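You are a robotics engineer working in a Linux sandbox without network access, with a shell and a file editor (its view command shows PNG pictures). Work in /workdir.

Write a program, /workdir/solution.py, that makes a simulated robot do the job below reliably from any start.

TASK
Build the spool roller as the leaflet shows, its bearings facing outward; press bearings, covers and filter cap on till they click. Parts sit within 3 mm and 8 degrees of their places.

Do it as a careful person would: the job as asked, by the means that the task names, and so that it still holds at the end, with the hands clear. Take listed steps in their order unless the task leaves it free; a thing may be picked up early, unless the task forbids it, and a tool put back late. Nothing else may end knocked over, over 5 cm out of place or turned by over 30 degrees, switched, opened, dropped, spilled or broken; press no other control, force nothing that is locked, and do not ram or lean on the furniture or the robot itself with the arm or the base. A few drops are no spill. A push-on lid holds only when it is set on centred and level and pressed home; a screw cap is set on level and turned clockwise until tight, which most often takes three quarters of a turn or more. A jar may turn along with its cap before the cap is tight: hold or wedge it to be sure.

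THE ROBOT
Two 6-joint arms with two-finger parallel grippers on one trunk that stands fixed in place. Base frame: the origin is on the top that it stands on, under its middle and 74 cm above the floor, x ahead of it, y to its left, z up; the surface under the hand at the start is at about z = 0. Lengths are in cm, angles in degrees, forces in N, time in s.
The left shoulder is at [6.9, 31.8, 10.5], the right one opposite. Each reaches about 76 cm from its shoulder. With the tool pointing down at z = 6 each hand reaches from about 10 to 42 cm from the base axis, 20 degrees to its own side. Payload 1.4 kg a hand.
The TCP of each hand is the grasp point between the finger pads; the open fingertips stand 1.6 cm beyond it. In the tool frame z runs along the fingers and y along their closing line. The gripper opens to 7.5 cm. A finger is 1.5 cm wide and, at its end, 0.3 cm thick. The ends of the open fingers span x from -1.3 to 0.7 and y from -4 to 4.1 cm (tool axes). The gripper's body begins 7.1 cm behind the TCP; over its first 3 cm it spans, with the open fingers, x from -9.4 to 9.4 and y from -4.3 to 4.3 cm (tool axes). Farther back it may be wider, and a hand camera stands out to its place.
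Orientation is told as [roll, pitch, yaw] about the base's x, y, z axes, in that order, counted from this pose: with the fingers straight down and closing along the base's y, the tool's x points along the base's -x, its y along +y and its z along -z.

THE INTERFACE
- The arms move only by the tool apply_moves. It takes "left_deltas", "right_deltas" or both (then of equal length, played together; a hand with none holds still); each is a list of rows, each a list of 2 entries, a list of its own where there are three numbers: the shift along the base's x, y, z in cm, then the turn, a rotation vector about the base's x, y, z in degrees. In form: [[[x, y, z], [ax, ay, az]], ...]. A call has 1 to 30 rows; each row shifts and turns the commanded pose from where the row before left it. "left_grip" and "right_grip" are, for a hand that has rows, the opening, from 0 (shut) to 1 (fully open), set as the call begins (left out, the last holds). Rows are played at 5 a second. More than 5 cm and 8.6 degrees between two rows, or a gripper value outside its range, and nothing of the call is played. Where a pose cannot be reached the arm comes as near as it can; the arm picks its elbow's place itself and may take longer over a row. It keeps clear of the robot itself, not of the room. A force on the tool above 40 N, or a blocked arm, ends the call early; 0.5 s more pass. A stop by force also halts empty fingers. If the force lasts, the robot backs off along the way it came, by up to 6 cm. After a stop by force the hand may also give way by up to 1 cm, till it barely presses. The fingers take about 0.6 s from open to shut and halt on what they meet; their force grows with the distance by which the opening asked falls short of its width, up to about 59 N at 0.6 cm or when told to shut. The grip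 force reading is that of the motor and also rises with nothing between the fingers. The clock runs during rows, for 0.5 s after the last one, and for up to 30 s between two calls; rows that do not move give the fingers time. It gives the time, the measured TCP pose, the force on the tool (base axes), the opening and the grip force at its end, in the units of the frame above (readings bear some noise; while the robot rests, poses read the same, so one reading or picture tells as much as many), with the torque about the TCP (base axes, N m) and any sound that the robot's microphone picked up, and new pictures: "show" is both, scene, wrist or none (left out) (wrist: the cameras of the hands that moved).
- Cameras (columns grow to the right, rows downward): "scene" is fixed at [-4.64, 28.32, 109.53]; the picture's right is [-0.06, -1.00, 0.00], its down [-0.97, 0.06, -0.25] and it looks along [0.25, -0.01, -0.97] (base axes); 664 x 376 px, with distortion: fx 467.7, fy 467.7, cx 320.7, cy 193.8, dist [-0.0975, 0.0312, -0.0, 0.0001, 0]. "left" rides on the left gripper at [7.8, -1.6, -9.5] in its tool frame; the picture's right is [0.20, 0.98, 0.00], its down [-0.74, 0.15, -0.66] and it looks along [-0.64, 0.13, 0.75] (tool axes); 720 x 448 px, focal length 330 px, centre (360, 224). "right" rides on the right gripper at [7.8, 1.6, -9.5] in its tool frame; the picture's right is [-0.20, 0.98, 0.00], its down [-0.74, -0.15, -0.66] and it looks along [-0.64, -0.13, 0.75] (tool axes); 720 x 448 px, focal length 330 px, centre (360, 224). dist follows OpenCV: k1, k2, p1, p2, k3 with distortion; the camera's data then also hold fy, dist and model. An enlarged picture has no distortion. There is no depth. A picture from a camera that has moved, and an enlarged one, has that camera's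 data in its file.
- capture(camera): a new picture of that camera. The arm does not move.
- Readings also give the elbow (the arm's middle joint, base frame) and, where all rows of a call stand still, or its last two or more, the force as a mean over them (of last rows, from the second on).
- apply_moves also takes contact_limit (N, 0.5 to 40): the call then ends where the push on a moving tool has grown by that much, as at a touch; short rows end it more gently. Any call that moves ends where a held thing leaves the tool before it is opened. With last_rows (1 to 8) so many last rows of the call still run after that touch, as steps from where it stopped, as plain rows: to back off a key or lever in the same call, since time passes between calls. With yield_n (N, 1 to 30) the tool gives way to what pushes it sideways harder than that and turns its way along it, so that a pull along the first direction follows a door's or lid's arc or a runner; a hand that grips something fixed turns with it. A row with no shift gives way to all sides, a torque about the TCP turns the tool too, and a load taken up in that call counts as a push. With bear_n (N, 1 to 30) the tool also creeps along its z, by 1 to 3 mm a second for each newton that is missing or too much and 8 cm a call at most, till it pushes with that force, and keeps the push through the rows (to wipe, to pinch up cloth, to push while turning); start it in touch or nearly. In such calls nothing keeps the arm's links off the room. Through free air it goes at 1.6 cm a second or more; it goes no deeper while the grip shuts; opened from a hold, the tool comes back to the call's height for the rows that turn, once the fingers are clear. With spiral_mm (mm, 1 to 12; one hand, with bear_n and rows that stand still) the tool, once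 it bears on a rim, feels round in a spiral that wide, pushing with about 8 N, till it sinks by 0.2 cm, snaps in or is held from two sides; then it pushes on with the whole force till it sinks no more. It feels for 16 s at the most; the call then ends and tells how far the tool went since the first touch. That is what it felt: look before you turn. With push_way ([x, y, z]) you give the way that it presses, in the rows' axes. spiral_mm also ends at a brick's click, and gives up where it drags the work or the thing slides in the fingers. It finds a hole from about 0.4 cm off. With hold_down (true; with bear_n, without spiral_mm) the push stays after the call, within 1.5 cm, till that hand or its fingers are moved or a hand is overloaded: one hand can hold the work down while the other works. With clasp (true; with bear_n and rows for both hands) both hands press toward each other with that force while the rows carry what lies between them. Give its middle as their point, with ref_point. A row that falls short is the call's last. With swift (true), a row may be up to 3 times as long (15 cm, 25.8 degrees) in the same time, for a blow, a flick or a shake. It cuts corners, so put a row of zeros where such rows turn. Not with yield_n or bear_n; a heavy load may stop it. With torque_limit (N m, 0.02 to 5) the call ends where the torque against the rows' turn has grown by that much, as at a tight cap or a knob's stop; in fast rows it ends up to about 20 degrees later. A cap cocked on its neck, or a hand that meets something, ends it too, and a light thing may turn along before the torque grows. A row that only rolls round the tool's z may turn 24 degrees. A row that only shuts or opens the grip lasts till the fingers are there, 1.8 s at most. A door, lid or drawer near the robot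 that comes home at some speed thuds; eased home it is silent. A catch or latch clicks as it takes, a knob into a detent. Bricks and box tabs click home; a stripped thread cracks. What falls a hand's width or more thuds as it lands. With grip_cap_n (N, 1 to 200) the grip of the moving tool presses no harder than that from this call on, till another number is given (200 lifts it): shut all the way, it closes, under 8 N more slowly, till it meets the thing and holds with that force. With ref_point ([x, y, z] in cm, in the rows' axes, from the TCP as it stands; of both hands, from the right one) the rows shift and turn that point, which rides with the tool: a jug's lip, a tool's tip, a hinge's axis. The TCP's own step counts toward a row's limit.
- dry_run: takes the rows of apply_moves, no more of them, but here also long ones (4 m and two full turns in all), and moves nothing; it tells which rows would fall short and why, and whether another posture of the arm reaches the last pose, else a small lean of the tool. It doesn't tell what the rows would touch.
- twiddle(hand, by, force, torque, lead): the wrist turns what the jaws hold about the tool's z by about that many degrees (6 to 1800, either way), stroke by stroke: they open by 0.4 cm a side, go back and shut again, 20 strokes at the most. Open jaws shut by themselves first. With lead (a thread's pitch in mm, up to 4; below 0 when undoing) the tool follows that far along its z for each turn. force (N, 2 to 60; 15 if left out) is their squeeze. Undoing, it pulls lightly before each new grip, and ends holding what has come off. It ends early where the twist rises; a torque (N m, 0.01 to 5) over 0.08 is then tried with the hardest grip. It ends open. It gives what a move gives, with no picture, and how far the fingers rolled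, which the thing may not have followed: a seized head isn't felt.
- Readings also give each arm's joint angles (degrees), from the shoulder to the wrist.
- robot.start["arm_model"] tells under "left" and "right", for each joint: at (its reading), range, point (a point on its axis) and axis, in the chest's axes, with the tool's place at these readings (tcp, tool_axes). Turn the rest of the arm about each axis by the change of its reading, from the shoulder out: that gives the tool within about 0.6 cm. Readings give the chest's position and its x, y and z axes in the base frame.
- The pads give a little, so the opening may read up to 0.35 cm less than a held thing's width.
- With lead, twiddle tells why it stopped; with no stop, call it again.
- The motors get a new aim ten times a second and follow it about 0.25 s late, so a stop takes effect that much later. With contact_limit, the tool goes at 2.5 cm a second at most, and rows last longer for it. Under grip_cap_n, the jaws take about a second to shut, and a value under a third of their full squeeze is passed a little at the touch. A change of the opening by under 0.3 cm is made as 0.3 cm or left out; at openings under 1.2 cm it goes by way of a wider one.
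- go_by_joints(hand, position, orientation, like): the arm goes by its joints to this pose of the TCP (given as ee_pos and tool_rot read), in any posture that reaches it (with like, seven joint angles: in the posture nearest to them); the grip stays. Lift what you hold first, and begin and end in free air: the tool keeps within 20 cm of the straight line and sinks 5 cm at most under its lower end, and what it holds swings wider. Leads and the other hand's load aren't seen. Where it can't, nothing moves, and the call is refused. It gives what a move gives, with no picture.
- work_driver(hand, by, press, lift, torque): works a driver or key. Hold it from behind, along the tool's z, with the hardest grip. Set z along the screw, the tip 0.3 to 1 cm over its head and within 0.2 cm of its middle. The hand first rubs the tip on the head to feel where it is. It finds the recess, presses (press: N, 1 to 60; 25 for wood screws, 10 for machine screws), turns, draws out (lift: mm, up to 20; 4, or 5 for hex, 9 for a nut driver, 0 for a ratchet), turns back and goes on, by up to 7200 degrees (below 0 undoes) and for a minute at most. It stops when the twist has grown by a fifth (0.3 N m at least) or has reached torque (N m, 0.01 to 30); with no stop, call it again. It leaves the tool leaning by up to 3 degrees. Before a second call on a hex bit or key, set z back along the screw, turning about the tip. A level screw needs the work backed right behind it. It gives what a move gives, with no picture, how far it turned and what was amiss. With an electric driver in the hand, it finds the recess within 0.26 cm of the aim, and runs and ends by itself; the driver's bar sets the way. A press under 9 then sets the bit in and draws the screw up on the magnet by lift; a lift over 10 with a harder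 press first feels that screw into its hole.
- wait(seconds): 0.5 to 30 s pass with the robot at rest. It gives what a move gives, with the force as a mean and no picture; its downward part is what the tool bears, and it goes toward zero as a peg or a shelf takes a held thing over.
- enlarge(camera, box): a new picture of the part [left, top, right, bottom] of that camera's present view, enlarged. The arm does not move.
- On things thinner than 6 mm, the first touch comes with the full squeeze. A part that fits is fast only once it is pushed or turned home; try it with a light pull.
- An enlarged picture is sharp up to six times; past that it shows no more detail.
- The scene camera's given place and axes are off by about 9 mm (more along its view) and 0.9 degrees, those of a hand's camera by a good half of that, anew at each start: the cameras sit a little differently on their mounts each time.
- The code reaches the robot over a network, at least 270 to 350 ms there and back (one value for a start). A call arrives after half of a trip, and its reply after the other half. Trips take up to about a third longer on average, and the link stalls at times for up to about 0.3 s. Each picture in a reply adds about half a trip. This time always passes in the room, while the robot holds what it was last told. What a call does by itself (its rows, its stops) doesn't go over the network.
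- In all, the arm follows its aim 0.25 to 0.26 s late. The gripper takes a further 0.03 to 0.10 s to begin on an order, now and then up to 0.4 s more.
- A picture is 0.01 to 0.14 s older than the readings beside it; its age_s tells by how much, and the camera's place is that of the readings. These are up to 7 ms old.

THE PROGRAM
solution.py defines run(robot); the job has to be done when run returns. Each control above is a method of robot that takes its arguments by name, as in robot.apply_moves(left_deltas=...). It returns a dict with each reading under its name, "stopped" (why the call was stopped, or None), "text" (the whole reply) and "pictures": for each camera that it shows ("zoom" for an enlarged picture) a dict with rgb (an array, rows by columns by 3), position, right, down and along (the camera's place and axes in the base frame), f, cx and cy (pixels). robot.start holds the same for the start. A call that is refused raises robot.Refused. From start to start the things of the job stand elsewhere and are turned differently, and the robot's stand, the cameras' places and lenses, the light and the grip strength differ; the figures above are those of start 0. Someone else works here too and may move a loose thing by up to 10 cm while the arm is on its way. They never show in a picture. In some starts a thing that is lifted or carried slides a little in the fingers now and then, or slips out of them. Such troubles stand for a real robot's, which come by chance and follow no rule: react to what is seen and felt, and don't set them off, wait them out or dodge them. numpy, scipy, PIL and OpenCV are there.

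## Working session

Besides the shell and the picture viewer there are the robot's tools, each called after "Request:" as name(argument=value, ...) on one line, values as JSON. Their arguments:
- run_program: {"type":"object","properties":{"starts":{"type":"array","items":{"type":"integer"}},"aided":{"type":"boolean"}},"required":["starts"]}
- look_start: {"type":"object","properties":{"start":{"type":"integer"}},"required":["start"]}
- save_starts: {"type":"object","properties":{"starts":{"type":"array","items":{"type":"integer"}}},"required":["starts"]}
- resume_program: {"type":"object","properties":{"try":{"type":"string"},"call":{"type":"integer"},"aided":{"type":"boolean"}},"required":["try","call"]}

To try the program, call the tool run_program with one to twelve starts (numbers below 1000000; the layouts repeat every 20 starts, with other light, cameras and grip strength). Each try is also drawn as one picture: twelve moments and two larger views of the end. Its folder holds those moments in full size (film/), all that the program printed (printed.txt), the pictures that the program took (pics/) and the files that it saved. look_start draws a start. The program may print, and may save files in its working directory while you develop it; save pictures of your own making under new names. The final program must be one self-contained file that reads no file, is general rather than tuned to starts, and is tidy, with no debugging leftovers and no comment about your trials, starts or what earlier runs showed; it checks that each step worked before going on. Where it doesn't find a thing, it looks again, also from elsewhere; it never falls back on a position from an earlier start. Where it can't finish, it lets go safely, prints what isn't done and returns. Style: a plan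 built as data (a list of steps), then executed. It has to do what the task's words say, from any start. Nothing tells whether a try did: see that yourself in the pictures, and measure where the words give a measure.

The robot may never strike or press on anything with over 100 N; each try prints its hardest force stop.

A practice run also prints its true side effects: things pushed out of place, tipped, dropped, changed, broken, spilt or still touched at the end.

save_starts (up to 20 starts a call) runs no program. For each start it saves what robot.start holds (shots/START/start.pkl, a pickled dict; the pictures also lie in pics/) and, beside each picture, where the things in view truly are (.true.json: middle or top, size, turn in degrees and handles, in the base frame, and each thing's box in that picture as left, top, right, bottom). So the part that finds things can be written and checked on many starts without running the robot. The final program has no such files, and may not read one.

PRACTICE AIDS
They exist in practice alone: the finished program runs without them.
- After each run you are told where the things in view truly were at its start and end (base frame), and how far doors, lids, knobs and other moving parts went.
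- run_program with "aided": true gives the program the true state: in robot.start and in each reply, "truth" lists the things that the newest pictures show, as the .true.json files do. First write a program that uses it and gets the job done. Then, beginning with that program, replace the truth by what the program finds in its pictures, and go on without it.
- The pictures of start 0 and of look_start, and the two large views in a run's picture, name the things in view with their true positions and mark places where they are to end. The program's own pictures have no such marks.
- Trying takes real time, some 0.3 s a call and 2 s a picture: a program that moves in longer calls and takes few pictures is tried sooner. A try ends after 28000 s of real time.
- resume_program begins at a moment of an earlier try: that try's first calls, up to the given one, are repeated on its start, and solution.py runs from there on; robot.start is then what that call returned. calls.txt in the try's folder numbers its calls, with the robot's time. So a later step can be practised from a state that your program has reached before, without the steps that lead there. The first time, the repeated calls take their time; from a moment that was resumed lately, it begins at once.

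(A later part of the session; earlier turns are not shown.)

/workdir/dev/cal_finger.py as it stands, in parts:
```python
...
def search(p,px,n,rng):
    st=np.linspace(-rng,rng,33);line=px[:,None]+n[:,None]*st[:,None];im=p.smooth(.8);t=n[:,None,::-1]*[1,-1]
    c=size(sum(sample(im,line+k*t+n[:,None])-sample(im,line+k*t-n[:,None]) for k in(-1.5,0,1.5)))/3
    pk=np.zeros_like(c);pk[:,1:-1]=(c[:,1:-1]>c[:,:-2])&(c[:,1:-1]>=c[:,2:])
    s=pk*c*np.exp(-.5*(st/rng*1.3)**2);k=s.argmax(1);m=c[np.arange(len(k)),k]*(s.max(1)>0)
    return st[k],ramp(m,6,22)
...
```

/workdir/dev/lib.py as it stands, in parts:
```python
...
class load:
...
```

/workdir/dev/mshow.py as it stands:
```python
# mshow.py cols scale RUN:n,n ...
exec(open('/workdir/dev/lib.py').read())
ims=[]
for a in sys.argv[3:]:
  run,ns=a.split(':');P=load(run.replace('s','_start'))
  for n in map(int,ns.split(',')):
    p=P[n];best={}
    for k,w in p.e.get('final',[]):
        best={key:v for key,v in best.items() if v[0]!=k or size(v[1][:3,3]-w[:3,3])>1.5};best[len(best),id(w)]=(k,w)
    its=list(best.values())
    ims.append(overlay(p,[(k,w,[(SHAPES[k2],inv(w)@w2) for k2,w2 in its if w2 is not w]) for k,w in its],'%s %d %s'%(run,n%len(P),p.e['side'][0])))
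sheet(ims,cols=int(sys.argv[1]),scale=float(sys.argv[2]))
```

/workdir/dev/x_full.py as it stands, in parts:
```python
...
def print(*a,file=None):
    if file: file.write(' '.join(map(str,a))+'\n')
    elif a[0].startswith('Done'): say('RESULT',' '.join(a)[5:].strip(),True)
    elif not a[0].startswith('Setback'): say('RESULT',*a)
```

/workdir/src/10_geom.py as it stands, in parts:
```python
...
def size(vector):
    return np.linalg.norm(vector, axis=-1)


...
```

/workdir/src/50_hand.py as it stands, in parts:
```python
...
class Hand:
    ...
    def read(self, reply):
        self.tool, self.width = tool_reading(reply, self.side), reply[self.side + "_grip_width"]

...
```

```bash
cd /workdir && cat dev/tl.sh; sed -n 672,716p runs/035_start65/log.txt | cut -c1-190; echo; sed -n 880,951p runs/035_start68/log.txt | cut -c1-190
```

```text
#!/bin/bash
# tl.sh RUN [from-pattern]
f=$(ls -d /workdir/runs/$1*/ | tail -1)log.txt
sed -n "/${2:-.}/,\$p" $f | sed "s/  */ /g; s/ () {}//; s/{'grip_cap_n': \([0-9]*\)}/cap\1/; s/\[ /[/g; s/ \]/]/g; s/\b0\././g" | cut -c1-${3:-200}
  pic 137 left f 436
   locate cover sure 0.55 at [15.9   1.44  6.92] tilt 43 moved [-0.02  0.    0.01 -0.29 -0.    0.09]
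HELD left slip [-0.08  0.   -0.01 -0.3  -0.5  -0.07]
===== CHECKPOINT 332 in hand near cover
 #334 t617 l 41 (None,) {} [22.82 23.44  8.84] err [-0.03 -0.12  0.07] F [ 0.2 -0.1  0.4] w 1.22 33.8 
  pic 138 left f 330
   fit bas+che+che+bea+bea match 0.89 at [29.09 21.01  0.25] moved [ 0.18  0.14  0.22  0.44 -0.49  0.16]
OFF [0.34 3.33 1.84] [ 0.23  0.35 -0.66] true-est [-0.15 -0.06  0.1 ]
  pic 139 left f 435
   locate cover sure 0.69 at [23.25 23.44  7.71] tilt 91 moved [-0.01 -0.    0.    0.01 -0.43  0.04]
HELD left slip [-0.08  0.01 -0.02  0.14 -0.5  -0.1 ]
 #337 t620 l 2 () {} [22.98 23.69  7.58] err [-0.04  0.01  0.08] F [-0.5 -1.1  0.4] w 1.22 33.3 
 #338 t621 l 4 () {} [23.04 23.72  5.52] err [0.02 0.04 0.02] F [-0.5  0.   0.5] w 1.22 33.6 
  pic 140 left f 330
   fit bas+che+che+bea+bea match 0.91 at [29.08 21.12  0.22] moved [-0.01  0.11 -0.03 -0.15 -0.04 -0.07]
OFF [0.05 0.07 1.67] [-0.12 -0.06 -0.15] true-est [-0.03 -0.05 -0.02]
FEEL
 #340 t623 l 2 () {} [23.48 23.84  5.18] err [-0.25  0.08 -0.26] F [-1.1 -0.6 -1.6] w 1.22 33.4 
 #341 t624 l 2 () {} [23.83 23.78  5.44] err [-0.18  0.07 -0.28] F [-0.7  0.3 -1. ] w 1.22 33.1 
  pic 141 left f 330
   fit bas+che+che+bea+bea match 0.87 at [29.09 21.02  0.2 ] moved [ 0.01 -0.1  -0.02  0.3  -0.25 -0.04]
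OFF [-0.06 -0.    0.87] [0.16 0.31 0.09] true-est [-0.03 -0.1  -0.06]
 #343 t628 l 8 () {} [24.73 23.79  5.43] err [-0.55  0.02 -0.31] F [-1.1  0.2 -0.5] w 1.22 33.0 
  pic 142 left f 330
   fit bas+che+che+bea+bea match 0.83 at [29.11 21.12  0.1 ] moved [ 0.02  0.1  -0.11 -0.14  1.06 -0.13]
OFF [ 0.   -0.01  0.16] [-1.51 -0.31  0.19] true-est [ 0.09  0.04 -0.06]
===== CHECKPOINT 344 is in near cover
 #345 t630 l 2 () {} [24.66 23.81  5.45] err [-0.07  0.06 -0.04] F [ 1.2 -0.5  0.1] w 1.22 33.4 
 #346 t631 l 2 (1.72,) {'grip_cap_n': 200} [24.59 23.83  5.35] err [-0.14  0.08 -0.14] F [ 0.4 -1.1  1.1] w 1.72 0.0 
 #347 t636 l 18 () {} [24.61 24.03  7.54] err [-0.05  0.19 -0.35] F [ 0.5 -0.1 -1. ] w 1.72 0.0 
 #348 t637 l 4 () {} [24.48 24.1   9.67] err [-0.13  0.19 -0.31] F [-0.6  0.2 -0.5] w 1.72 0.1 
===== CHECKPOINT 348 press near cover
 #349 t644 l 30 (4.7,) {} [25.58 24.01 10.71] err [0.15 0.15 0.16] F [ 0.1 -0.2  0.1] w 4.72 0.0 
  pic 143 left f 330
   fit bas+che+che+bea+bea+cov match 0.75 at [28.55 20.91  0.16] moved [-0.56 -0.21  0.07  0.18 -0.04  0.29]
 #351 t646 l 2 (4.7,) {} [24.72 23.81  8.63] err [-0.04  0.19  0.01] F [ 0.1  0.9 -0.2] w 4.72 0.1 
  pic 144 left f 330
   fit bas+che+che+bea+bea+cov match 0.60 at [28.5  20.94  0.22] moved [-0.05  0.04  0.05  0.48 -0.13  0.37]
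   fit bas+che+che+bea+bea+cov match 0.59 at [28.47 21.14  0.32] moved [-0.01  0.21  0.2   0.06 -0.28  0.42]
   fit bas+che+che+bea+bea+cov match 0.60 at [28.48 21.11  0.3 ] moved [ 0.24 -1.75 -1.21  0.03 -0.53  0.36]
   identify base sure 0.18 at [28.57 20.82 -0.02] tilt 2
   fit bas+che+che+bea+bea+cov match 0.61 at [28.48 21.1   0.29] moved [-0.1   0.28  0.29 -0.6  -0.72  0.63]
   fit bas+che+che+bea+bea+cov match 0.39 at [28.47 23.64  0.04] moved [-0.11  2.82  0.04 -3.18 -0.56 -0.1 ]
   fit bas+che+che+bea+bea match 0.75 at [28.55 20.9   0.1 ] moved [-0.   -0.01 -0.07 -0.23  0.32  0.06]
SETBACK the near cover has fallen off

===== CHECKPOINT 433 press near cover
 #434 t777 l 30 (4.7,) {} [20.79 29.42 11.03] err [ 0.06 -0.16  0.01] F [ 0.6 -1.2  1.6] w 4.7 0.1 
  pic 174 left f 330
   fit bas+che+che+bea+bea+cov match 0.70 at [24.08 25.78  0.32] moved [-0.92 -1.19 -0.3  -1.49  0.27  0.02]
   fit bas+che+che+bea+bea+cov match 0.70 at [24.09 25.76  0.29] moved [-0.3   0.45  1.64 -1.62  0.1   0.1 ]
   fit bas+che+che+bea+bea+cov match 0.69 at [24.07 25.78  0.31] moved [-0.27  1.14  1.08 -1.56  0.3   0.  ]
   fit bas+che+che+bea+bea+cov match 0.13 at [ 3.38 21.65 -0.  ] moved [-0.04 -0.33 -0.   -0.93 -0.71  2.19]
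   fit bas+che+che+bea+bea+cov match 0.12 at [ 3.73 22.32 -0.28] moved [ 0.31  0.35 -0.28 -0.24  0.89 -2.21]
   fit bas+che+che+bea+bea+cov match 0.39 at [24.25 25.74 -0.2 ] moved [ 0.21 -0.04 -0.2  -1.98 -4.19  0.1 ]
   fit bas+che+che+bea+bea+cov match 0.70 at [24.06 25.78  0.33] moved [ 0.03 -0.01  0.33 -2.46 -2.04  0.01]
 #436 t781 l 2 (4.7,) {} [19.85 28.56  8.54] err [0.06 0.08 0.01] F [-0.2 -0.1  0.2] w 4.7 0.0 
  pic 175 left f 330
   fit bas+che+che+bea+bea+cov match 0.66 at [23.74 25.86  0.35] moved [-0.33  0.08  0.03  0.16  0.19 -0.  ]
   fit bas+che+che+bea+bea+cov match 0.65 at [23.74 25.86  0.35] moved [0.   0.09 0.13 0.15 0.07 0.02]
   fit bas+che+che+bea+bea+cov match 0.66 at [23.74 25.86  0.35] moved [ 1.2  -1.53 -1.29  0.18  0.17 -0.01]
   fit bas+che+che+bea+bea+cov match 0.16 at [ 3.16 21.46  1.11] moved [ 0.27 -1.21  1.11 -0.77 -0.09  1.12]
   fit bas+che+che+bea+bea+cov match 0.15 at [ 2.88 22.37 -0.02] moved [-0.   -0.3  -0.02 -2.09  1.45  1.22]
   identify base sure 0.16 at [23.74 25.86  0.34] tilt 3
   fit bas+che+che+bea+bea+cov match 0.65 at [23.74 25.86  0.35] moved [-0.   -0.    0.35 -2.28 -1.92  0.13]
   fit bas+che+che+bea+bea+cov match 0.35 at [23.73 25.86  0.28] moved [-0.01 -0.    0.28 -2.02 -0.9  -0.01]
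 #438 t786 l 4 () {} [19.55 28.34  5.64] err [-0.07 -0.09  0.07] F [-0.2 -0.4  1. ] w 4.7 0.1 
 #439 t787 l 2 () {} [19.56 28.39  5.56] err [-0.12 -0.13  0.05] F [-0.8  0.6  1. ] w 4.7 0.1 
 #440 t793 l 2 (0,) {'grip_cap_n': 200} [19.54 28.41  5.51] err [-0.14 -0.11  0.  ] F [-0.1 -0.3  1.8] w 2.91 51.4 
 #441 t795 l 2 (4.1,) {'grip_cap_n': 200} [19.54 28.43  5.49] err [-0.14 -0.09 -0.02] F [-1.4  0.3  0.4] w 4.12 0.2 
 #442 t797 l 8 () {} [19.34 28.48 10.33] err [-0.1  -0.15 -0.24] F [1.9 0.5 0. ] w 4.12 0.0 
 #443 t802 l 17 (0.3,) {} [20.67 28.66 11.62] err [-0.08 -0.18  0.06] F [-0.7  0.1  0. ] w 0.22 0.0 
  pic 176 left f 330
   fit bas+che+che+bea+bea+cov match 0.68 at [24.75 25.98  0.24] moved [ 1.01  0.13 -0.11  1.05 -0.65  0.06]
   fit bas+che+che+bea+bea+cov match 0.67 at [24.75 25.98  0.24] moved [ 0.42 -0.23 -0.72  1.08 -0.68  0.1 ]
   fit bas+che+che+bea+bea+cov match 0.68 at [24.76 25.98  0.23] moved [-1.03  0.73  1.31  1.08 -0.7   0.12]
   fit bas+che+che+bea+bea+cov match 0.34 at [24.78 24.89  0.57] moved [-0.47  1.54  0.57 -2.12 -3.9  -0.96]
   fit bas+che+che+bea+bea+cov match 0.39 at [24.99 23.42  0.38] moved [-0.26  0.07  0.38 -0.51 -2.61 -0.43]
 #445 t805 l 2 (0.3,) {} [21.65 28.66  9.5 ] err [-0.07 -0.06  0.03] F [1.3 0.8 0.9] w 0.22 0.2 
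  pic 177 left f 330
   fit bas+che+che+bea+bea+cov match 0.66 at [24.69 25.8   0.17] moved [-0.06 -0.18 -0.07 -0.05 -0.13 -0.39]
   fit bas+che+che+bea+bea+cov match 0.67 at [24.69 25.8   0.17] moved [ 0.02  0.05  0.06 -0.05 -0.12 -0.38]
   fit bas+che+che+bea+bea+cov match 0.67 at [24.69 25.8   0.17] moved [-1.63  1.46  2.11 -0.06 -0.13 -0.39]
   fit bas+che+che+bea+bea+cov match 0.30 at [24.96 23.77  0.16] moved [-0.11  1.26  0.16 -1.14 -4.52 -0.63]
   fit bas+che+che+bea+bea+cov match 0.46 at [24.75 24.69  0.28] moved [-0.32  2.19  0.28 -0.23 -2.8  -0.21]
 #447 t809 l 3 () {} [21.72 28.56  8.33] err [0.01 0.02 0.04] F [0.4 0.5 0.3] w 0.22 0.1 
  pic 178 left f 330
   fit bas+che+che+bea+bea+cov match 0.64 at [24.63 25.8   0.17] moved [-0.07 -0.    0.   -0.03  0.04 -0.15]
   fit bas+che+che+bea+bea+cov match 0.63 at [24.63 25.8   0.17] moved [-0.02  0.01  0.05 -0.02  0.04 -0.14]
   fit bas+che+che+bea+bea+cov match 0.64 at [24.63 25.8   0.17] moved [-1.69  1.    1.98 -0.04  0.04 -0.15]
   fit bas+che+che+bea+bea+cov match 0.27 at [24.83 23.43  0.36] moved [-0.41  0.69  0.36 -0.81 -3.62 -1.11]
   fit bas+che+che+bea+bea+cov match 0.37 at [24.68 23.27  0.48] moved [-0.55  0.53  0.48  1.63 -2.8   0.81]
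SETBACK the base is not where it was
 #449 t813 l 5 () {} [21.48 28.6  11.06] err [-0.08 -0.01 -0.33] F [-0.4 -0.4 -0.8] w 0.22 0.1 
===== CHECKPOINT 449 begin near cover
===== CHECKPOINT 449 press near cover
 #450 t817 l 15 (4.7,) {} [20.32 28.62 10.28] err [ 0.12  0.09 -0.09] F [1.  0.1 1.3] w 4.65 0.0 
  pic 179 left f 330
   fit bas+che+che+bea+bea+cov match 0.76 at [25.02 26.97  0.59] moved [0.33 1.17 0.41 0.43 0.37 0.51]
 #453 t827 l 32 (4.7,) {} [20.71 29.57  8.82] err [0.01 0.07 0.04] F [0.2 0.1 0.5] w 4.65 0.1 
  pic 180 left f 330
   fit bas+che+che+bea+bea+cov match 0.50 at [23.83 26.89  0.42] moved [-1.18 -0.08 -0.16 -1.84 -1.37 -0.46]
   fit bas+che+che+bea+bea+cov match 0.67 at [23.94 25.82  0.33] moved [ 0.71  0.44  2.22 -1.5  -0.01 -0.36]
   fit bas+che+che+bea+bea+cov match 0.67 at [23.94 25.82  0.34] moved [ 0.86  0.33 -0.85 -1.42 -0.06 -0.36]
   fit bas+che+che+bea+bea+cov match 0.34 at [ 4.2  27.44 -1.2 ] moved [-0.63  1.7  -1.2   0.07  0.33  1.07]
   fit bas+che+che+bea+bea+cov match 0.23 at [ 4.75 26.47 -0.38] moved [-0.09  0.74 -0.38 -1.5  -1.07  1.95]
   identify base sure 0.17 at [23.93 25.83  0.35] tilt 3
   fit bas+che+che+bea+bea+cov match 0.67 at [23.94 25.82  0.33] moved [ 0.   -0.01  0.33 -2.32 -2.42  0.02]
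   fit bas+che+che+bea+bea+cov match 0.39 at [24.15 25.83  0.28] moved [ 0.21 -0.    0.28 -2.57 -3.23  0.15]
   fit bas+che+che+bea+bea match 0.61 at [23.86 26.7   0.38] moved [-1.16 -0.27 -0.21 -1.53 -1.1  -0.33]
   fit bas+che+che+bea+bea match 0.83 at [23.94 25.82  0.34] moved [-0.65  0.39  1.81 -1.41 -0.08 -0.35]
   fit bas+che+che+bea+bea match 0.83 at [23.94 25.83  0.36] moved [ 2.42 -1.   -2.36 -1.37 -0.3  -0.33]
   fit bas+che+che+bea+bea match 0.34 at [ 4.28 27.44 -1.01] moved [-0.76  1.45 -1.01  1.31  0.68  0.02]
   fit bas+che+che+bea+bea match 0.27 at [ 4.82 25.46 -0.27] moved [-0.23 -0.52 -0.27  1.2   0.44  0.06]
   identify base sure 0.18 at [23.93 25.84  0.37] tilt 3
   fit bas+che+che+bea+bea match 0.84 at [23.94 25.82  0.33] moved [ 0.01 -0.01  0.33 -2.35 -2.41  0.03]
   fit bas+che+che+bea+bea match 0.47 at [24.15 25.77  0.04] moved [ 0.22 -0.07  0.04 -3.74 -2.7   0.07]
SETBACK the near cover has fallen off
```

```bash
cd /workdir && sed -n 800,880p runs/035_start68/log.txt | grep -v "^   \(fit\|locate\|identify\)" | sed -n '/in hand near cover/,$p' | sed 's/  */ /g' | cut -c1-150; python3 dev/mshow.py 3 0.62 035s65:141,142,143 035s68:172,173,174
```

```text
===== CHECKPOINT 390 in hand near cover
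 #391 t696 l 12 (None,) {} [19.34 29.52 8.87] err [ 0.21 -0.02 0.08] F [ 0.1 0.8 -0.1] w 1.23 36.7 
 pic 160 left f 330
OFF [-0.32 3.14 0.74] [-0.91 0.8 -0.6 ] true-est [-0.05 -0.19 0.1 ]
 pic 161 left f 479
HELD left slip [-0.05 0.01 -0.03 0.32 0.71 -0.19]
 #394 t699 l 2 () {} [18.55 29.05 7.71] err [-0.06 -0.06 0.06] F [ 0. -0.1 -0.2] w 1.23 36.6 
 #395 t701 l 4 () {} [18.57 29. 5.72] err [-0.04 -0.11 0.07] F [ 0.2 -0.5 0.4] w 1.23 36.3 
 pic 162 left f 330
OFF [ 0.48 -0.17 1.54] [5.71 0.31 0.5 ] true-est [-0.01 -0.09 0.11]
FEEL
 #397 t704 l 3 () {} [18.87 29.54 5.72] err [-0.22 -0.13 -0.16] F [-0.9 -0.7 0.6] w 1.23 35.9 
 #398 t706 l 2 () {} [19.11 29.66 5.89] err [-0.2 -0.13 -0.15] F [1.3 1. 0.4] w 1.23 35.9 
 pic 163 left f 330
OFF [0.23 0.09 1. ] [-0.28 -0.23 -0.38] true-est [ 0.03 -0.06 0.1 ]
 #400 t708 l 2 () {} [19.12 29.79 5.79] err [-0.22 -0.22 -0.15] F [ 0.7 -0.6 0.6] w 1.23 36.7 
 #401 t709 l 2 () {} [19.14 29.85 5.83] err [-0.22 -0.24 -0.11] F [ 0.7 -0.6 -1.2] w 1.23 35.9 
 pic 164 left f 330
OFF [0.08 0.06 0.97] [-0.33 -0.27 -0.1 ] true-est [ 0.01 -0.01 0.15]
 #403 t713 l 8 () {} [19.88 29.85 5.74] err [-0.83 -0.38 -0.28] F [-1.9 0.1 -0.6] w 1.23 36.5 
 pic 165 left f 330
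OFF [-0.24 -0.12 0.67] [-4.9 -0.12 -0.38] true-est [ 0.02 -0.03 0.1 ]
 #405 t717 l 15 () {} [19.89 29.84 5.9 ] err [-0.82 -0.39 -0.12] F [-1.6 1. 0.7] w 1.23 35.6 
 #406 t721 l 15 () {} [19.89 29.85 5.88] err [-0.82 -0.38 -0.14] F [-2. 0.5 0.3] w 1.23 36.1 
 #407 t723 l 5 () {} [19.37 29.97 5.89] err [ 0.01 -0.12 -0.05] F [-0.7 -0.8 1.1] w 1.23 36.1 
 pic 166 left f 330
OFF [-0.23 0.21 0.83] [-3.58 -0.75 -0.17] true-est [ 0. -0.05 0.04]
 #409 t725 l 2 () {} [19.27 29.83 5.56] err [-0.02 -0.11 0.02] F [-0.5 0.4 1. ] w 1.23 36.5 
 pic 167 left f 330
OFF [-0.32 -0.12 0.97] [-0.73 0.52 -0.16] true-est [ 0.03 -0.13 0.05]
 #411 t728 l 2 () {} [19.21 29.68 5.52] err [-0.1 -0.09 0.04] F [0.3 0.6 0.2] w 1.2 36.5 
 #412 t729 l 2 () {} [19.29 29.6 5.5 ] err [-0.11 -0.16 0.04] F [0.1 0.8 1. ] w 1.2 35.9 
 pic 168 left f 330
OFF [-0.19 -0.25 0.91] [0.86 0.15 0.25] true-est [-0.04 -0.12 0.06]
 #414 t732 l 8 () {} [19.88 29.5 5.31] err [-0.81 -0.39 -0.22] F [-2.3 0. 0.4] w 1.2 36.4 
 pic 169 left f 330
OFF [-0.19 -0.58 0.66] [-0.02 0.76 -0.07] true-est [ 0.03 -0.09 0.16]
 #416 t737 l 15 () {} [19.89 29.62 5.37] err [-0.8 -0.27 -0.16] F [-1.5 0. -0.1] w 1.2 36.0 
 #417 t741 l 15 () {} [19.89 29.71 5.38] err [-0.8 -0.18 -0.15] F [-0.5 0.1 0.4] w 1.2 35.5 
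 #418 t743 l 5 () {} [19.5 29.81 5.47] err [0.1 0.05 0.01] F [1.2 0.4 0. ] w 1.2 35.6 
 pic 170 left f 330
OFF [-0.37 -0.3 0.72] [ 1.49 -0.09 -0.09] true-est [ 0.06 -0.1 0.12]
 #420 t745 l 2 () {} [19.04 29.23 5.71] err [-0.15 -0.01 -0.24] F [ 0.9 0.5 -0.4] w 1.2 36.4 
 #421 t746 l 2 () {} [19.34 29.22 6.02] err [-0.11 -0.08 -0.18] F [ 0.3 -0.2 -0.3] w 1.2 36.3 
 #422 t747 l 2 () {} [19.3 29.22 6.01] err [-0.1 -0.15 -0.13] F [-0.1 0.9 -0.5] w 1.2 36.0 
 #423 t748 l 2 () {} [19.31 29.3 5.97] err [-0.08 -0.13 -0.12] F [ 0.3 -1.4 -0.7] w 1.2 36.4 
 pic 171 left f 330
OFF [0.14 0.14 0.94] [ 0.25 -0.13 -0.09] true-est [-0.02 -0.2 0.16]
 #425 t752 l 8 () {} [19.9 29.34 5.81] err [-0.82 -0.23 -0.36] F [-1.9 0.3 -1.3] w 1.2 36.8 
 pic 172 left f 330
OFF [ 0.06 -0.05 0.66] [-1.01 0.48 -0.33] true-est [ 0.03 -0.04 0.15]
 #427 t756 l 15 () {} [19.93 29.43 5.9 ] err [-0.79 -0.14 -0.27] F [-0.6 0.8 -0.6] w 1.2 35.7 
 #428 t760 l 15 () {} [20.21 29.5 5.9 ] err [-0.51 -0.07 -0.27] F [-0.9 0. -2. ] w 1.2 36.2 
 pic 173 left f 330
OFF [-0.03 0.04 0.18] [ 1.48 -0.17 -0.14] true-est [ 0.09 -0.02 0.1 ]
===== CHECKPOINT 429 is in near cover
 #430 t762 l 2 () {} [19.97 29.53 5.77] err [-0.23 0.01 -0.13] F [-0.5 -1.2 1. ] w 1.2 36.3 
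 #431 t764 l 2 (1.7,) {'grip_cap_n': 200} [20.01 29.51 5.78] err [-0.19 -0.01 -0.12] F [-0.2 -0.4 0.9] w 1.71 0.1 
 #432 t768 l 17 () {} [19.89 29.49 7.97] err [-0.15 -0.06 -0.33] F [ 0.5 0.2 -0.1] w 1.71 0.1 
 #433 t770 l 4 () {} [19.79 29.54 10.08] err [-0.12 -0.03 -0.31] F [ 0.6 -0.8 -0.3] w 1.71 0.1 
===== CHECKPOINT 433 press near cover
```

View /tmp/a.png

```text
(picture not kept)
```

```bash
cd /workdir && cat > /tmp/z.py <<'EOF'
exec(open('/workdir/dev/lib.py').read())
o=[]
for run,n,(x,y) in (('035_start65',143,(350,310)),('035_start65',144,(350,310)),('035_start68',174,(350,310)),('035_start68',175,(350,310))):
    P=load(run);d=P.L[n]
    im=d['rgb'] if 'rgb' in d and not isinstance(d['rgb'],bytes) and getattr(d['rgb'],'ndim',1)==3 else P[n].rgb
    im=np.asarray(im).astype(np.uint8)
    o.append(cv2.resize(im[y-135:y+135,x-40:x+100],None,fx=2.3,fy=2.3,interpolation=cv2.INTER_CUBIC))
cv2.imwrite('/tmp/a.png',np.hstack(o)[:,:,::-1])
EOF
python3 /tmp/z.py; cat dev/rel.py; python3 dev/rel.py 035 | cut -c1-220; python3 dev/rel.py 028 | cut -c1-220
```

```text
# rel.py RUNPREFIX.. : true shift of a cover between 'is in' and the next picture
exec(open('/workdir/dev/lib.py').read())
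import re
for pre in sys.argv[1:]:
  for d in sorted(glob.glob(f'/workdir/runs/{pre}*')):
    L=open(d+'/log.txt').read().split('\n');P=None
    for i,l in enumerate(L):
        if re.search('CHECKPOINT.*is in .* cover',l):
            P=P or load(d.split('/')[-1])
            n=int([x for x in L[:i] if x.startswith('  pic')][-1].split()[1])
            g=lambda n,name:min([t for t in P.L[n]['truth'] if t['name'].endswith(name)],key=lambda t:size(np.array(t['centre'])-P.L[n]['tool'][:3,3]))
            s=-1 if 'near' in l else 1
            o=[]
            for k in (n,n+1):
                c,ch,b=g(k,'cover'),g(k,'cheek'),g(k,'base')
                o.append('gap %.1f cheek %.1f z %.1f/%.1f t%s/%s'%(s*(c['centre'][0]-ch['centre'][0]),s*(ch['centre'][0]-b['centre'][0]),c['centre'][2],ch['centre'][2],c.get('tilt'),ch.get('tilt')))
            h=P.L[n]['held']
            print(d[-11:],l.split()[-2][0],' -> '.join(o),'g',h[2],inv(h[1])[:3,3].round(1))
035_start60 n gap 1.1 cheek 3.1 z 4.2/3.5 t89/89 -> gap 1.3 cheek 3.2 z 4.1/3.4 t93/93 g 0 [-0.1  1.2  0.4]
035_start60 f gap 1.1 cheek 3.1 z 4.3/3.5 t89/89 -> gap 1.3 cheek 3.2 z 4.1/3.4 t93/93 g 2 [-0.  -1.1  0.4]
035_start61 n gap 1.2 cheek 3.0 z 4.2/3.5 t90/89 -> gap 1.3 cheek 3.1 z 4.1/3.4 t93/93 g 2 [ 0.1 -1.3  0.4]
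035_start61 f gap 1.2 cheek 3.0 z 4.3/3.5 t89/89 -> gap 1.3 cheek 3.2 z 4.1/3.4 t93/93 g 0 [-0.2  1.1  0.4]
035_start62 n gap 1.2 cheek 3.0 z 4.3/3.5 t89/88 -> gap 1.3 cheek 3.2 z 4.1/3.4 t93/93 g 0 [-0.1  1.1  0.4]
035_start62 f gap 1.2 cheek 3.0 z 4.3/3.5 t89/89 -> gap 1.2 cheek 3.2 z 4.1/3.4 t93/93 g 0 [-0.1  1.1  0.4]
035_start63 n gap 1.2 cheek 3.0 z 4.2/3.5 t89/89 -> gap 1.3 cheek 3.2 z 4.1/3.4 t93/93 g 0 [-0.1  1.2  0.4]
035_start63 f gap 1.2 cheek 3.0 z 4.2/3.5 t90/90 -> gap 1.3 cheek 3.1 z 4.1/3.4 t93/93 g 0 [-0.   1.2  0.4]
035_start64 n gap 1.2 cheek 3.0 z 4.2/3.5 t90/90 -> gap 1.2 cheek 3.2 z 4.1/3.4 t93/93 g 0 [-0.1  1.2  0.4]
035_start64 f gap 1.2 cheek 3.0 z 4.3/3.5 t89/89 -> gap 1.3 cheek 3.2 z 4.1/3.4 t93/93 g 0 [0.  1.6 0.4]
035_start65 n gap 1.1 cheek 3.1 z 4.2/3.5 t90/90 -> gap 1.3 cheek 3.2 z 4.1/3.4 t93/93 g 0 [0.  1.1 0.4]
035_start65 n gap 1.2 cheek 3.0 z 4.4/3.6 t91/90 -> gap 1.3 cheek 3.1 z 4.1/3.4 t93/93 g 0 [0.1 0.9 0.4]
035_start66 n gap 1.1 cheek 3.1 z 4.3/3.5 t90/90 -> gap 1.2 cheek 3.2 z 4.1/3.4 t93/93 g 0 [0.1 0.6 0.4]
035_start66 f gap 1.2 cheek 3.1 z 4.2/3.5 t90/90 -> gap 1.2 cheek 3.2 z 4.1/3.4 t93/93 g 2 [ 0.1 -1.   0.4]
035_start67 n gap 1.2 cheek 3.0 z 4.3/3.5 t89/89 -> gap 1.4 cheek 3.1 z 4.1/3.4 t93/93 g 0 [-0.1  1.3  0.4]
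035_start67 f gap 1.2 cheek 3.0 z 4.2/3.5 t89/89 -> gap 1.3 cheek 3.2 z 4.1/3.4 t93/93 g 0 [-0.1  1.   0.4]
035_start68 n gap 1.2 cheek 3.0 z 4.5/3.7 t90/90 -> gap 1.4 cheek 3.1 z 3.3/3.4 t94/93 g 2 [-0.  -1.1  0.4]
035_start69 n gap 1.2 cheek 3.0 z 4.4/3.6 t89/89 -> gap 1.3 cheek 3.2 z 4.1/3.4 t93/93 g 0 [-0.1  1.1  0.4]
035_start69 f gap 1.2 cheek 3.0 z 4.2/3.5 t89/89 -> gap 1.3 cheek 3.1 z 4.1/3.4 t93/93 g 2 [ 0.2 -1.1  0.4]
028_start41 n gap 1.1 cheek 3.1 z 4.2/3.5 t89/89 -> gap 1.3 cheek 3.2 z 4.1/3.4 t93/93 g 2 [ 0.  -1.1  0.4]
028_start41 f gap 1.1 cheek 3.1 z 4.2/3.5 t89/89 -> gap 1.2 cheek 3.2 z 4.1/3.4 t93/93 g 0 [-0.2  1.   0.4]
028_start47 n gap 1.2 cheek 3.0 z 4.2/3.5 t89/89 -> gap 1.3 cheek 3.2 z 4.1/3.4 t93/93 g 2 [-0.1 -1.2  0.4]
028_start47 f gap 1.1 cheek 3.1 z 4.3/3.5 t90/90 -> gap 1.3 cheek 3.2 z 4.1/3.4 t93/93 g 0 [0.  1.3 0.4]
028_start48 n gap 1.2 cheek 3.0 z 4.5/3.7 t89/89 -> gap 1.4 cheek 3.1 z 4.1/3.4 t93/93 g 2 [-0.  -1.1  0.4]
028_start48 f gap 1.1 cheek 3.0 z 4.4/3.6 t88/88 -> gap 1.3 cheek 3.1 z 4.1/3.4 t93/93 g 0 [0.  1.4 0.4]
028_start51 n gap 1.1 cheek 3.1 z 4.2/3.5 t90/90 -> gap 1.2 cheek 3.2 z 4.1/3.4 t93/93 g 0 [-0.2  1.1  0.4]
028_start51 f gap 1.2 cheek 3.0 z 4.2/3.5 t90/90 -> gap 1.2 cheek 3.2 z 4.1/3.4 t93/93 g 2 [ 0.2 -1.1  0.4]
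028_start52 n gap 1.2 cheek 3.0 z 4.2/3.5 t90/90 -> gap 1.4 cheek 3.1 z 4.1/3.4 t93/93 g 2 [ 0.  -1.   0.4]
028_start52 f gap 1.1 cheek 3.1 z 4.3/3.5 t89/89 -> gap 1.3 cheek 3.2 z 4.1/3.4 t93/93 g 2 [ 0.1 -1.2  0.4]
028_start54 n gap 1.2 cheek 3.0 z 4.2/3.5 t90/90 -> gap 1.2 cheek 3.2 z 4.1/3.4 t92/93 g 0 [0.1 1.  0.4]
028_start54 f gap 1.2 cheek 3.0 z 4.3/3.5 t89/89 -> gap 1.3 cheek 3.2 z 4.1/3.4 t93/93 g 0 [-0.1  1.3  0.4]
028_start56 n gap 1.2 cheek 3.0 z 4.3/3.5 t90/90 -> gap 1.4 cheek 3.1 z 4.1/3.4 t93/93 g 0 [-0.1  1.1  0.4]
028_start56 f gap 1.1 cheek 3.0 z 4.2/3.5 t90/90 -> gap 1.2 cheek 3.1 z 4.1/3.4 t93/93 g 0 [-0.3  1.3  0.4]
028_start59 n gap 1.1 cheek 3.1 z 4.3/3.5 t89/89 -> gap 1.3 cheek 3.2 z 4.1/3.4 t93/93 g 0 [0.  1.3 0.4]
028_start59 f gap 1.1 cheek 3.1 z 4.4/3.6 t90/89 -> gap 1.2 cheek 3.2 z 4.1/3.4 t93/93 g 2 [ 0.1 -1.1  0.4]
```

View /tmp/a.png

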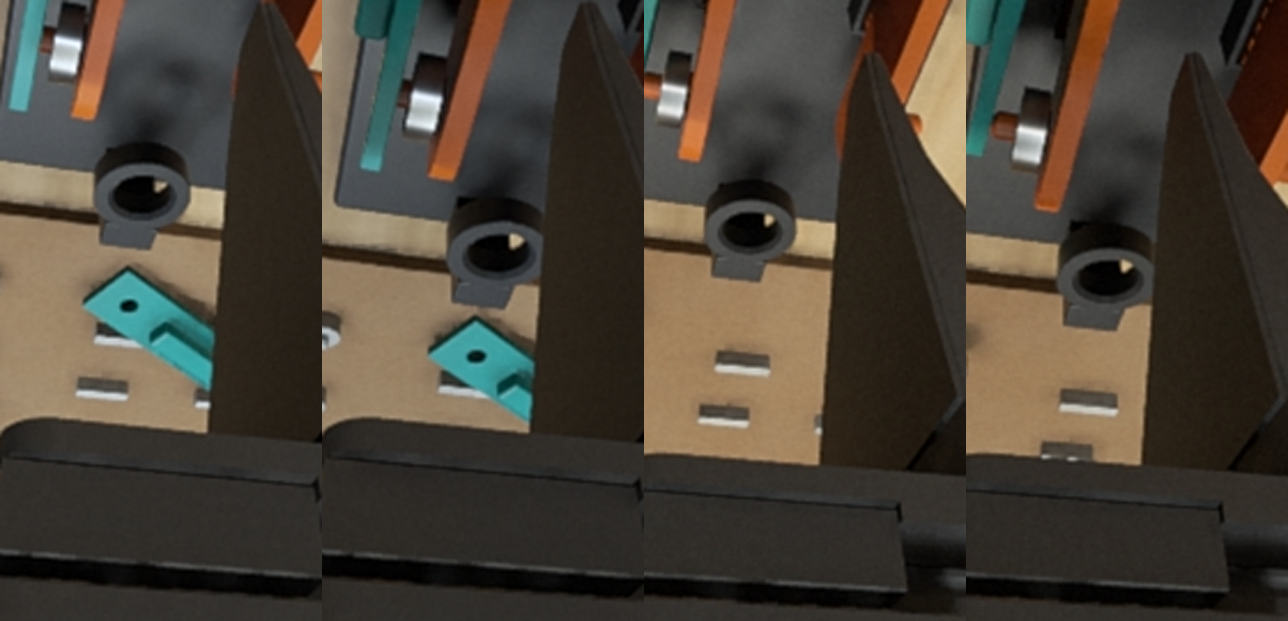

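```bash
cd /workdir; cat > dev/rel2.py <<'EOF'
exec(open('/workdir/dev/lib.py').read())
import re
for pre in sys.argv[1:]:
  for d in sorted(glob.glob(f'/workdir/runs/{pre}*')):
    L=open(d+'/log.txt').read().split('\n');P=None
    for i,l in enumerate(L):
        if re.search('CHECKPOINT.*is in .* cover',l):
            P=P or load(d.split('/')[-1])
            n=int([x for x in L[:i] if x.startswith('  pic')][-1].split()[1])
            g=lambda n,name:min([t for t in P.L[n]['truth'] if t['name'].endswith(name)],key=lambda t:size(np.array(t['centre'])-P.L[n]['tool'][:3,3]))
            o=[]
            for k in (n-1,n,n+1):
                c,ch,b=g(k,'cover'),g(k,'cheek'),g(k,'base')
                key=[q for q in c if 'turn' in q or 'yaw' in q][0]
                o.append('%+.0f'%((c[key]-ch[key]+90)%180-90))
            m=[]
            for k in (n+1,n+2):
                j=[q for q,x in enumerate(L) if x.startswith(f'  pic {k} ')][0]
                m+=re.findall(r'match (\S+)',L[j+1])
            print(d[-11:-8]+d[-2:],l.split()[-2][0],n,*o,*m,end=' | ')
EOF
python3 dev/rel2.py 035 028; python3 dev/mshow.py 2 0.9 035s65:144 035s60:139; sed -n '/^def fit(/,/^def locate(/p' src/30_vision.py
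```

```text
03560 n 163 +0 +0 +0 0.87 0.86 | 03560 f 240 +0 +0 +0 0.89 0.89 | 03561 n 407 +0 -1 -1 0.79 0.70 | 03561 f 482 +0 +0 +0 0.89 0.88 | 03562 n 158 +0 +0 -1 0.90 0.87 | 03562 f 237 +1 +0 +0 0.90 0.86 | 03563 n 154 +0 +0 -1 0.84 0.79 | 03563 f 235 -1 -1 -1 0.83 0.84 | 03564 n 165 +0 +0 +0 0.83 0.77 | 03564 f 245 +0 +0 +0 0.89 0.89 | 03565 n 142 +0 +0 -1 0.75 0.60 | 03565 n 289 +0 +0 +0 0.84 0.78 | 03566 n 153 +0 +0 +0 0.88 0.86 | 03566 f 229 +0 +0 +0 0.83 0.89 | 03567 n 164 +0 +0 +0 0.76 0.74 | 03567 f 255 +1 +0 +0 0.87 0.87 | 03568 n 173 +0 +0 -3 0.70 0.66 | 03569 n 172 +1 +0 +0 0.86 0.85 | 03569 f 250 +0 +0 +0 0.86 0.85 | 02841 n 158 +0 +0 +0 0.81 0.76 | 02841 f 235 +0 +0 +0 0.91 0.89 | 02847 n 162 +0 +0 -1 0.78 0.69 | 02847 f 241 +0 +0 +0 0.90 0.89 | 02848 n 199 +0 +0 +0 0.70 0.73 | 02848 f 280 +0 +0 +0 0.86 0.86 | 02851 n 160 +0 +0 +1 0.85 0.81 | 02851 f 240 +0 +0 -1 0.79 0.90 | 02852 n 185 +0 +0 +0 0.75 0.74 | 02852 f 264 +0 +0 +0 0.87 0.82 | 02854 n 170 +0 +0 +0 0.85 0.85 | 02854 f 258 +0 +0 +0 0.86 0.86 | 02856 n 161 +1 +0 +0 0.76 0.72 | 02856 f 252 -1 +0 +0 0.90 0.79 | 02859 n 170 +0 +0 -1 0.82 0.72 | 02859 f 273 +0 +0 +0 0.94 0.93 | def fit(picture, parts, guess, slack, plays=(), back=None):
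    """The pose at which the edges of the parts (shapes with their poses in a common frame) lie on those of the picture,
    how well they do, from 0 to 1, and the parts as they then are.
    `slack` is how far the guess may be off, along and about its own axes."""
    slack = np.array([np.repeat(slack, 6 // len(slack))] + [play.slack for play in plays], float)
    radius = min(4, max(size(apply(at, shape.corners)).max() for shape, at in parts))
    reach = 2 * slack[:, :3].max() + np.radians(slack[:, 3:].max()) * radius
    where, match, placed, drift, free = guess, 0.0, list(parts), np.zeros_like(slack), slack > 0
    finest = 0.3 if back else 0.03
    for reach in [reach] + [reach / 2.2 ** k for k in range(6) if reach / 2.2 ** k > finest + 0.03] + [finest]:
        found = [edge_evidence(picture, part, placed, where, reach) for part in placed]
        if back:
            part = (back.shape, inv(where) @ back.where)
            slope, *rest = edge_evidence(back.picture, part, [part], back.anchor, reach)
            found.append((-slope, *rest))
        slope, strength, place, outer = (np.concatenate(column) for column in zip(*found))
        if len(slope) < 15:
            return Fitting(guess, 0.0, parts)
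        owner = np.repeat(range(len(found)), [len(evidence[0]) for evidence in found])
        slope = np.stack([slope] + [np.c_[slope[:, :3], slope[:, 3:] - np.radians(np.cross(play.pivot, slope[:, :3]))]
                                    * np.isin(owner, play.members)[:, None] for play in plays], 1)
        steps = np.zeros_like(slack)
        steps[free], support = best_step(slope[:, free], strength, place, slack[free] ** -2, drift[free],
                                         800 if reach > finest else 0)
        where = where @ nudged(pose(), steps[0])
        match = np.average(ramp(support, 0.03, 0.25), weights=0.4 + outer)
        drift = np.r_[[step_between(pose(), inv(guess) @ where)], drift[1:] + steps[1:]]
        for play, shift in zip(plays, drift[1:]):
            for k in play.members:
                placed[k] = (parts[k][0], nudged(pose(play.pivot), shift) @ inv(pose(play.pivot)) @ parts[k][1])
    return Fitting(where, match, placed)


LEVELS = (0.45, 0.25, 0.7)     # at which a colour is told from its surroundings


def colour_match(picture, kind, where):
    """How well the thing's colour lies where it should, from 0 to 1."""
    if kind == "bearing":
        eye = unit(apply(inv(where), picture.eye[:3, 3]))
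        seal = picture.pixels(apply(where, lathe([(0.76, 0.33 * np.sign(eye[2]))])))
        shown = sample(picture.open_view(), seal) * (abs(eye[2]) > 0.35)
        return ramp(((sample(picture.paint(kind), seal) * shown).sum() + 1) / (shown.sum() + 1), 0, 0.7)
    drawn = picture.silhouette(SHAPES[kind], where) * picture.open_view()
    around = grown(drawn, 2 + 0.1 * np.sqrt(drawn.sum())) * picture.open_view()
    masks = [(picture.paint(SHAPES[kind].paint) > level) * around for level in LEVELS]
    shaded = kind == "cup" and size(where[:3, 3] - picture.eye[:3, 3]) < 18.5     # it then has the bench's colour
    return max(0.85 * shaded, *((drawn & mask).sum() / max((drawn | mask).sum(), 1) for mask in masks))


def edges_explained(picture, kind, where):
    """What share of the edges within the thing's outline its shape accounts for."""
    shape, scale = SHAPES[kind], picture.focal / size(where[:3, 3] - picture.eye[:3, 3])
    drawn = np.zeros(picture.extent[::-1], np.uint8)
    columns, rows = np.rint(picture.marks(shape, where, count=3000)[1]).astype(int).T
    drawn[rows, columns] = 1
    edges = abs(picture.edges()) * picture.open_view() * grown(picture.silhouette(shape, where), 1 + 0.1 * scale)
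    return (edges * grown(drawn, 2 + 0.04 * scale)).sum() / max(edges.sum(), 1)


def locate(picture, kind, guess, slack, pivot=None):
```

View /tmp/a.png

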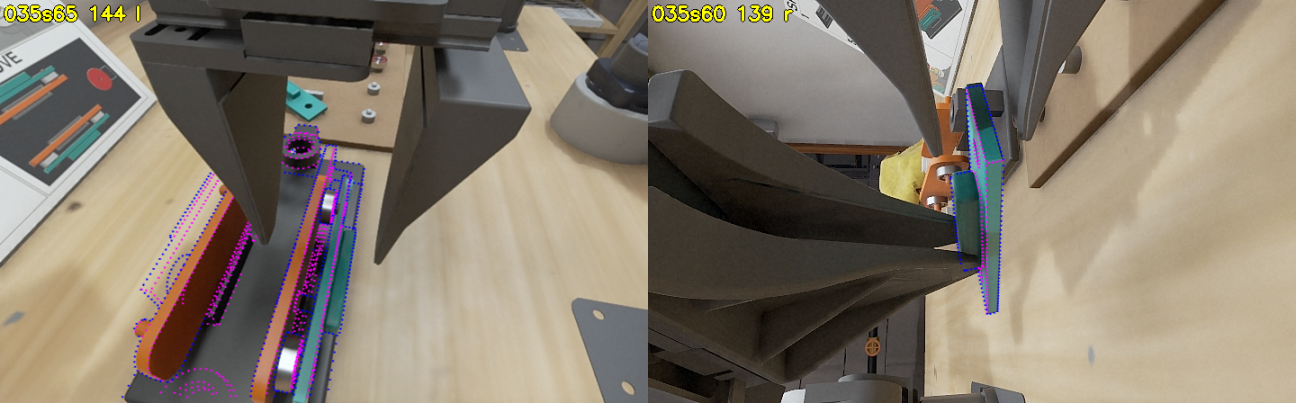

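```bash
cd /workdir && sed -n '/^def edge_evidence(/,/^def fit(/p' src/30_vision.py; sed -n '/^def bench_at/,/^def [a-z]*(/p' dev/lib.py | head -30
```

```text
def edge_evidence(picture, part, parts, where, reach):
    """Looks for edges across each mark, `reach` cm to either side, in STEPS. Gives how the marks move with the pose,
    the strength and the exact place of the edge at each step, and which marks lie on the outline."""
    shape, at = part
    points, pixels, normals, outer = picture.marks(shape, where @ at, riders_of(part, parts), 200 + 300 // len(parts))
    if not len(points):
        return np.zeros((0, 6)), np.zeros((0, len(STEPS))), np.zeros((0, len(STEPS))), outer
    points, seen = apply(at, points), inv(picture.eye) @ where
    ahead = apply(seen, points)
    step = np.clip(reach * picture.focal / np.median(ahead[:, 2]) / STEPS[-1], 0.4, 6)
    slope = np.c_[normals, -(normals * ahead[:, :2]).sum(1) / ahead[:, 2]] @ seen[:3, :3]
    slope *= picture.focal / ahead[:, 2:] / step
    line = pixels[:, None] + normals[:, None] * step * np.arange(STEPS[0] - 1, STEPS[-1] + 2)[:, None]
    across, along = max(1, step) * normals[:, None], max(1.5, step) * normals[:, None, ::-1] * [1, -1]
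    image = picture.smooth(0.7 * step)
    contrast = size(sum(sample(image, line + k * along + across) - sample(image, line + k * along - across)
                        for k in (-1, 0, 1))) / 3
    before, here, after = contrast[:, :-2], contrast[:, 1:-1], contrast[:, 2:]
    excess = np.maximum(here - np.clip(2 * np.percentile(here, 20), 1, 3.5), 0)
    strength = ((here > before) & (here >= after)) * excess / (excess + 5)
    if shape.paint:
        inside, outside = (sample(picture.paint(shape.paint), line[:, 1:-1] + k * across) for k in (-2.5, 2.5))
        strength *= np.where(outer[:, None], np.clip(0.3 + 0.7 * inside - 0.5 * outside, 0.1, 1),
                             0.3 + 0.15 * (inside + outside))
    place = STEPS + np.clip(0.5 * (before - after) / np.minimum(before - 2 * here + after, -1e-6), -0.5, 0.5)
    return np.c_[slope, np.radians(np.cross(points, slope))], strength, place, outer


def attraction(strength, place, width):
    """For each mark and step: the pull of the edge that draws most, and that edge's place."""
    pulls = strength[:, None] * np.exp(-0.5 * ((STEPS[:, None] - STEPS) / width) ** 2).astype(np.float32)
    pull = np.pad(pulls.max(2), ((0, 0), (1, 1)))
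    return pull, np.pad(np.take_along_axis(place, pulls.argmax(2), 1), ((0, 0), (1, 1)))


def best_step(slope, strength, place, stiffness, drift, draws):
    """The change of pose that lays most marks on edges: random draws of edges, the best of them refined."""
    rows = np.arange(len(slope))

    def under(table, steps):
        return table[rows, np.clip(np.rint(steps @ slope.T).astype(int) - STEPS[0] + 1, 0, len(STEPS) + 1)]

    def solve(slopes, weights, targets):
        weighted = np.swapaxes(slopes * weights[..., None], -1, -2)
        pull = weighted @ targets[..., None] - (stiffness * drift)[:, None]
        return np.linalg.solve(weighted @ slopes + np.diag(stiffness), pull)[..., 0]

    def merit(steps):
        return under(narrow[0], steps).sum(1) - 0.004 * len(rows) * (stiffness * (steps + drift) ** 2).sum(1)

    narrow, wide = attraction(strength, place, 1.6), attraction(strength, place, 3.5)
    steps = np.zeros((1, len(drift)))
    if draws:
        odds = (strength ** 2).ravel().astype(float) + 1e-12
        marks, at = np.divmod(RANDOM.choice(odds.size, (draws, 8), p=odds / odds.sum()), len(STEPS))
        drawn = solve(slope[marks], 1.0 * (np.arange(8) < RANDOM.integers(2, 9, (draws, 1))), place[marks, at])
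        steps = np.r_[steps, drawn[np.argsort(-merit(drawn))[:24]]]
    for pull, target in [wide] * 3 + [narrow] * 5:
        steps = solve(slope, 0.15 * under(pull, steps), under(target, steps))
    step = steps[merit(steps).argmax()]
    return step, under(narrow[0], step[None])[0]


# Some parts, by number, may shift and turn about `pivot` against the others: six figures of `slack` tell how far.
Play = namedtuple("Play", "members pivot slack")
# A second picture, from a camera that rides with the parts and has them at `anchor`, of a shape that stands at `where`.
LookBack = namedtuple("LookBack", "picture anchor shape where")
Fitting = namedtuple("Fitting", "where match parts")


def fit(picture, parts, guess, slack, plays=(), back=None):
def bench_at(run,n):
    class U(pickle.Unpickler):
        def persistent_load(s,k): return None if k in('robot','none') else globals()[k]
    return U(io.BytesIO(zlib.decompress(base64.b64decode(pickle.load(open(f'/workdir/runs/{run}/check.pkl','rb'))[n])))).load()
```

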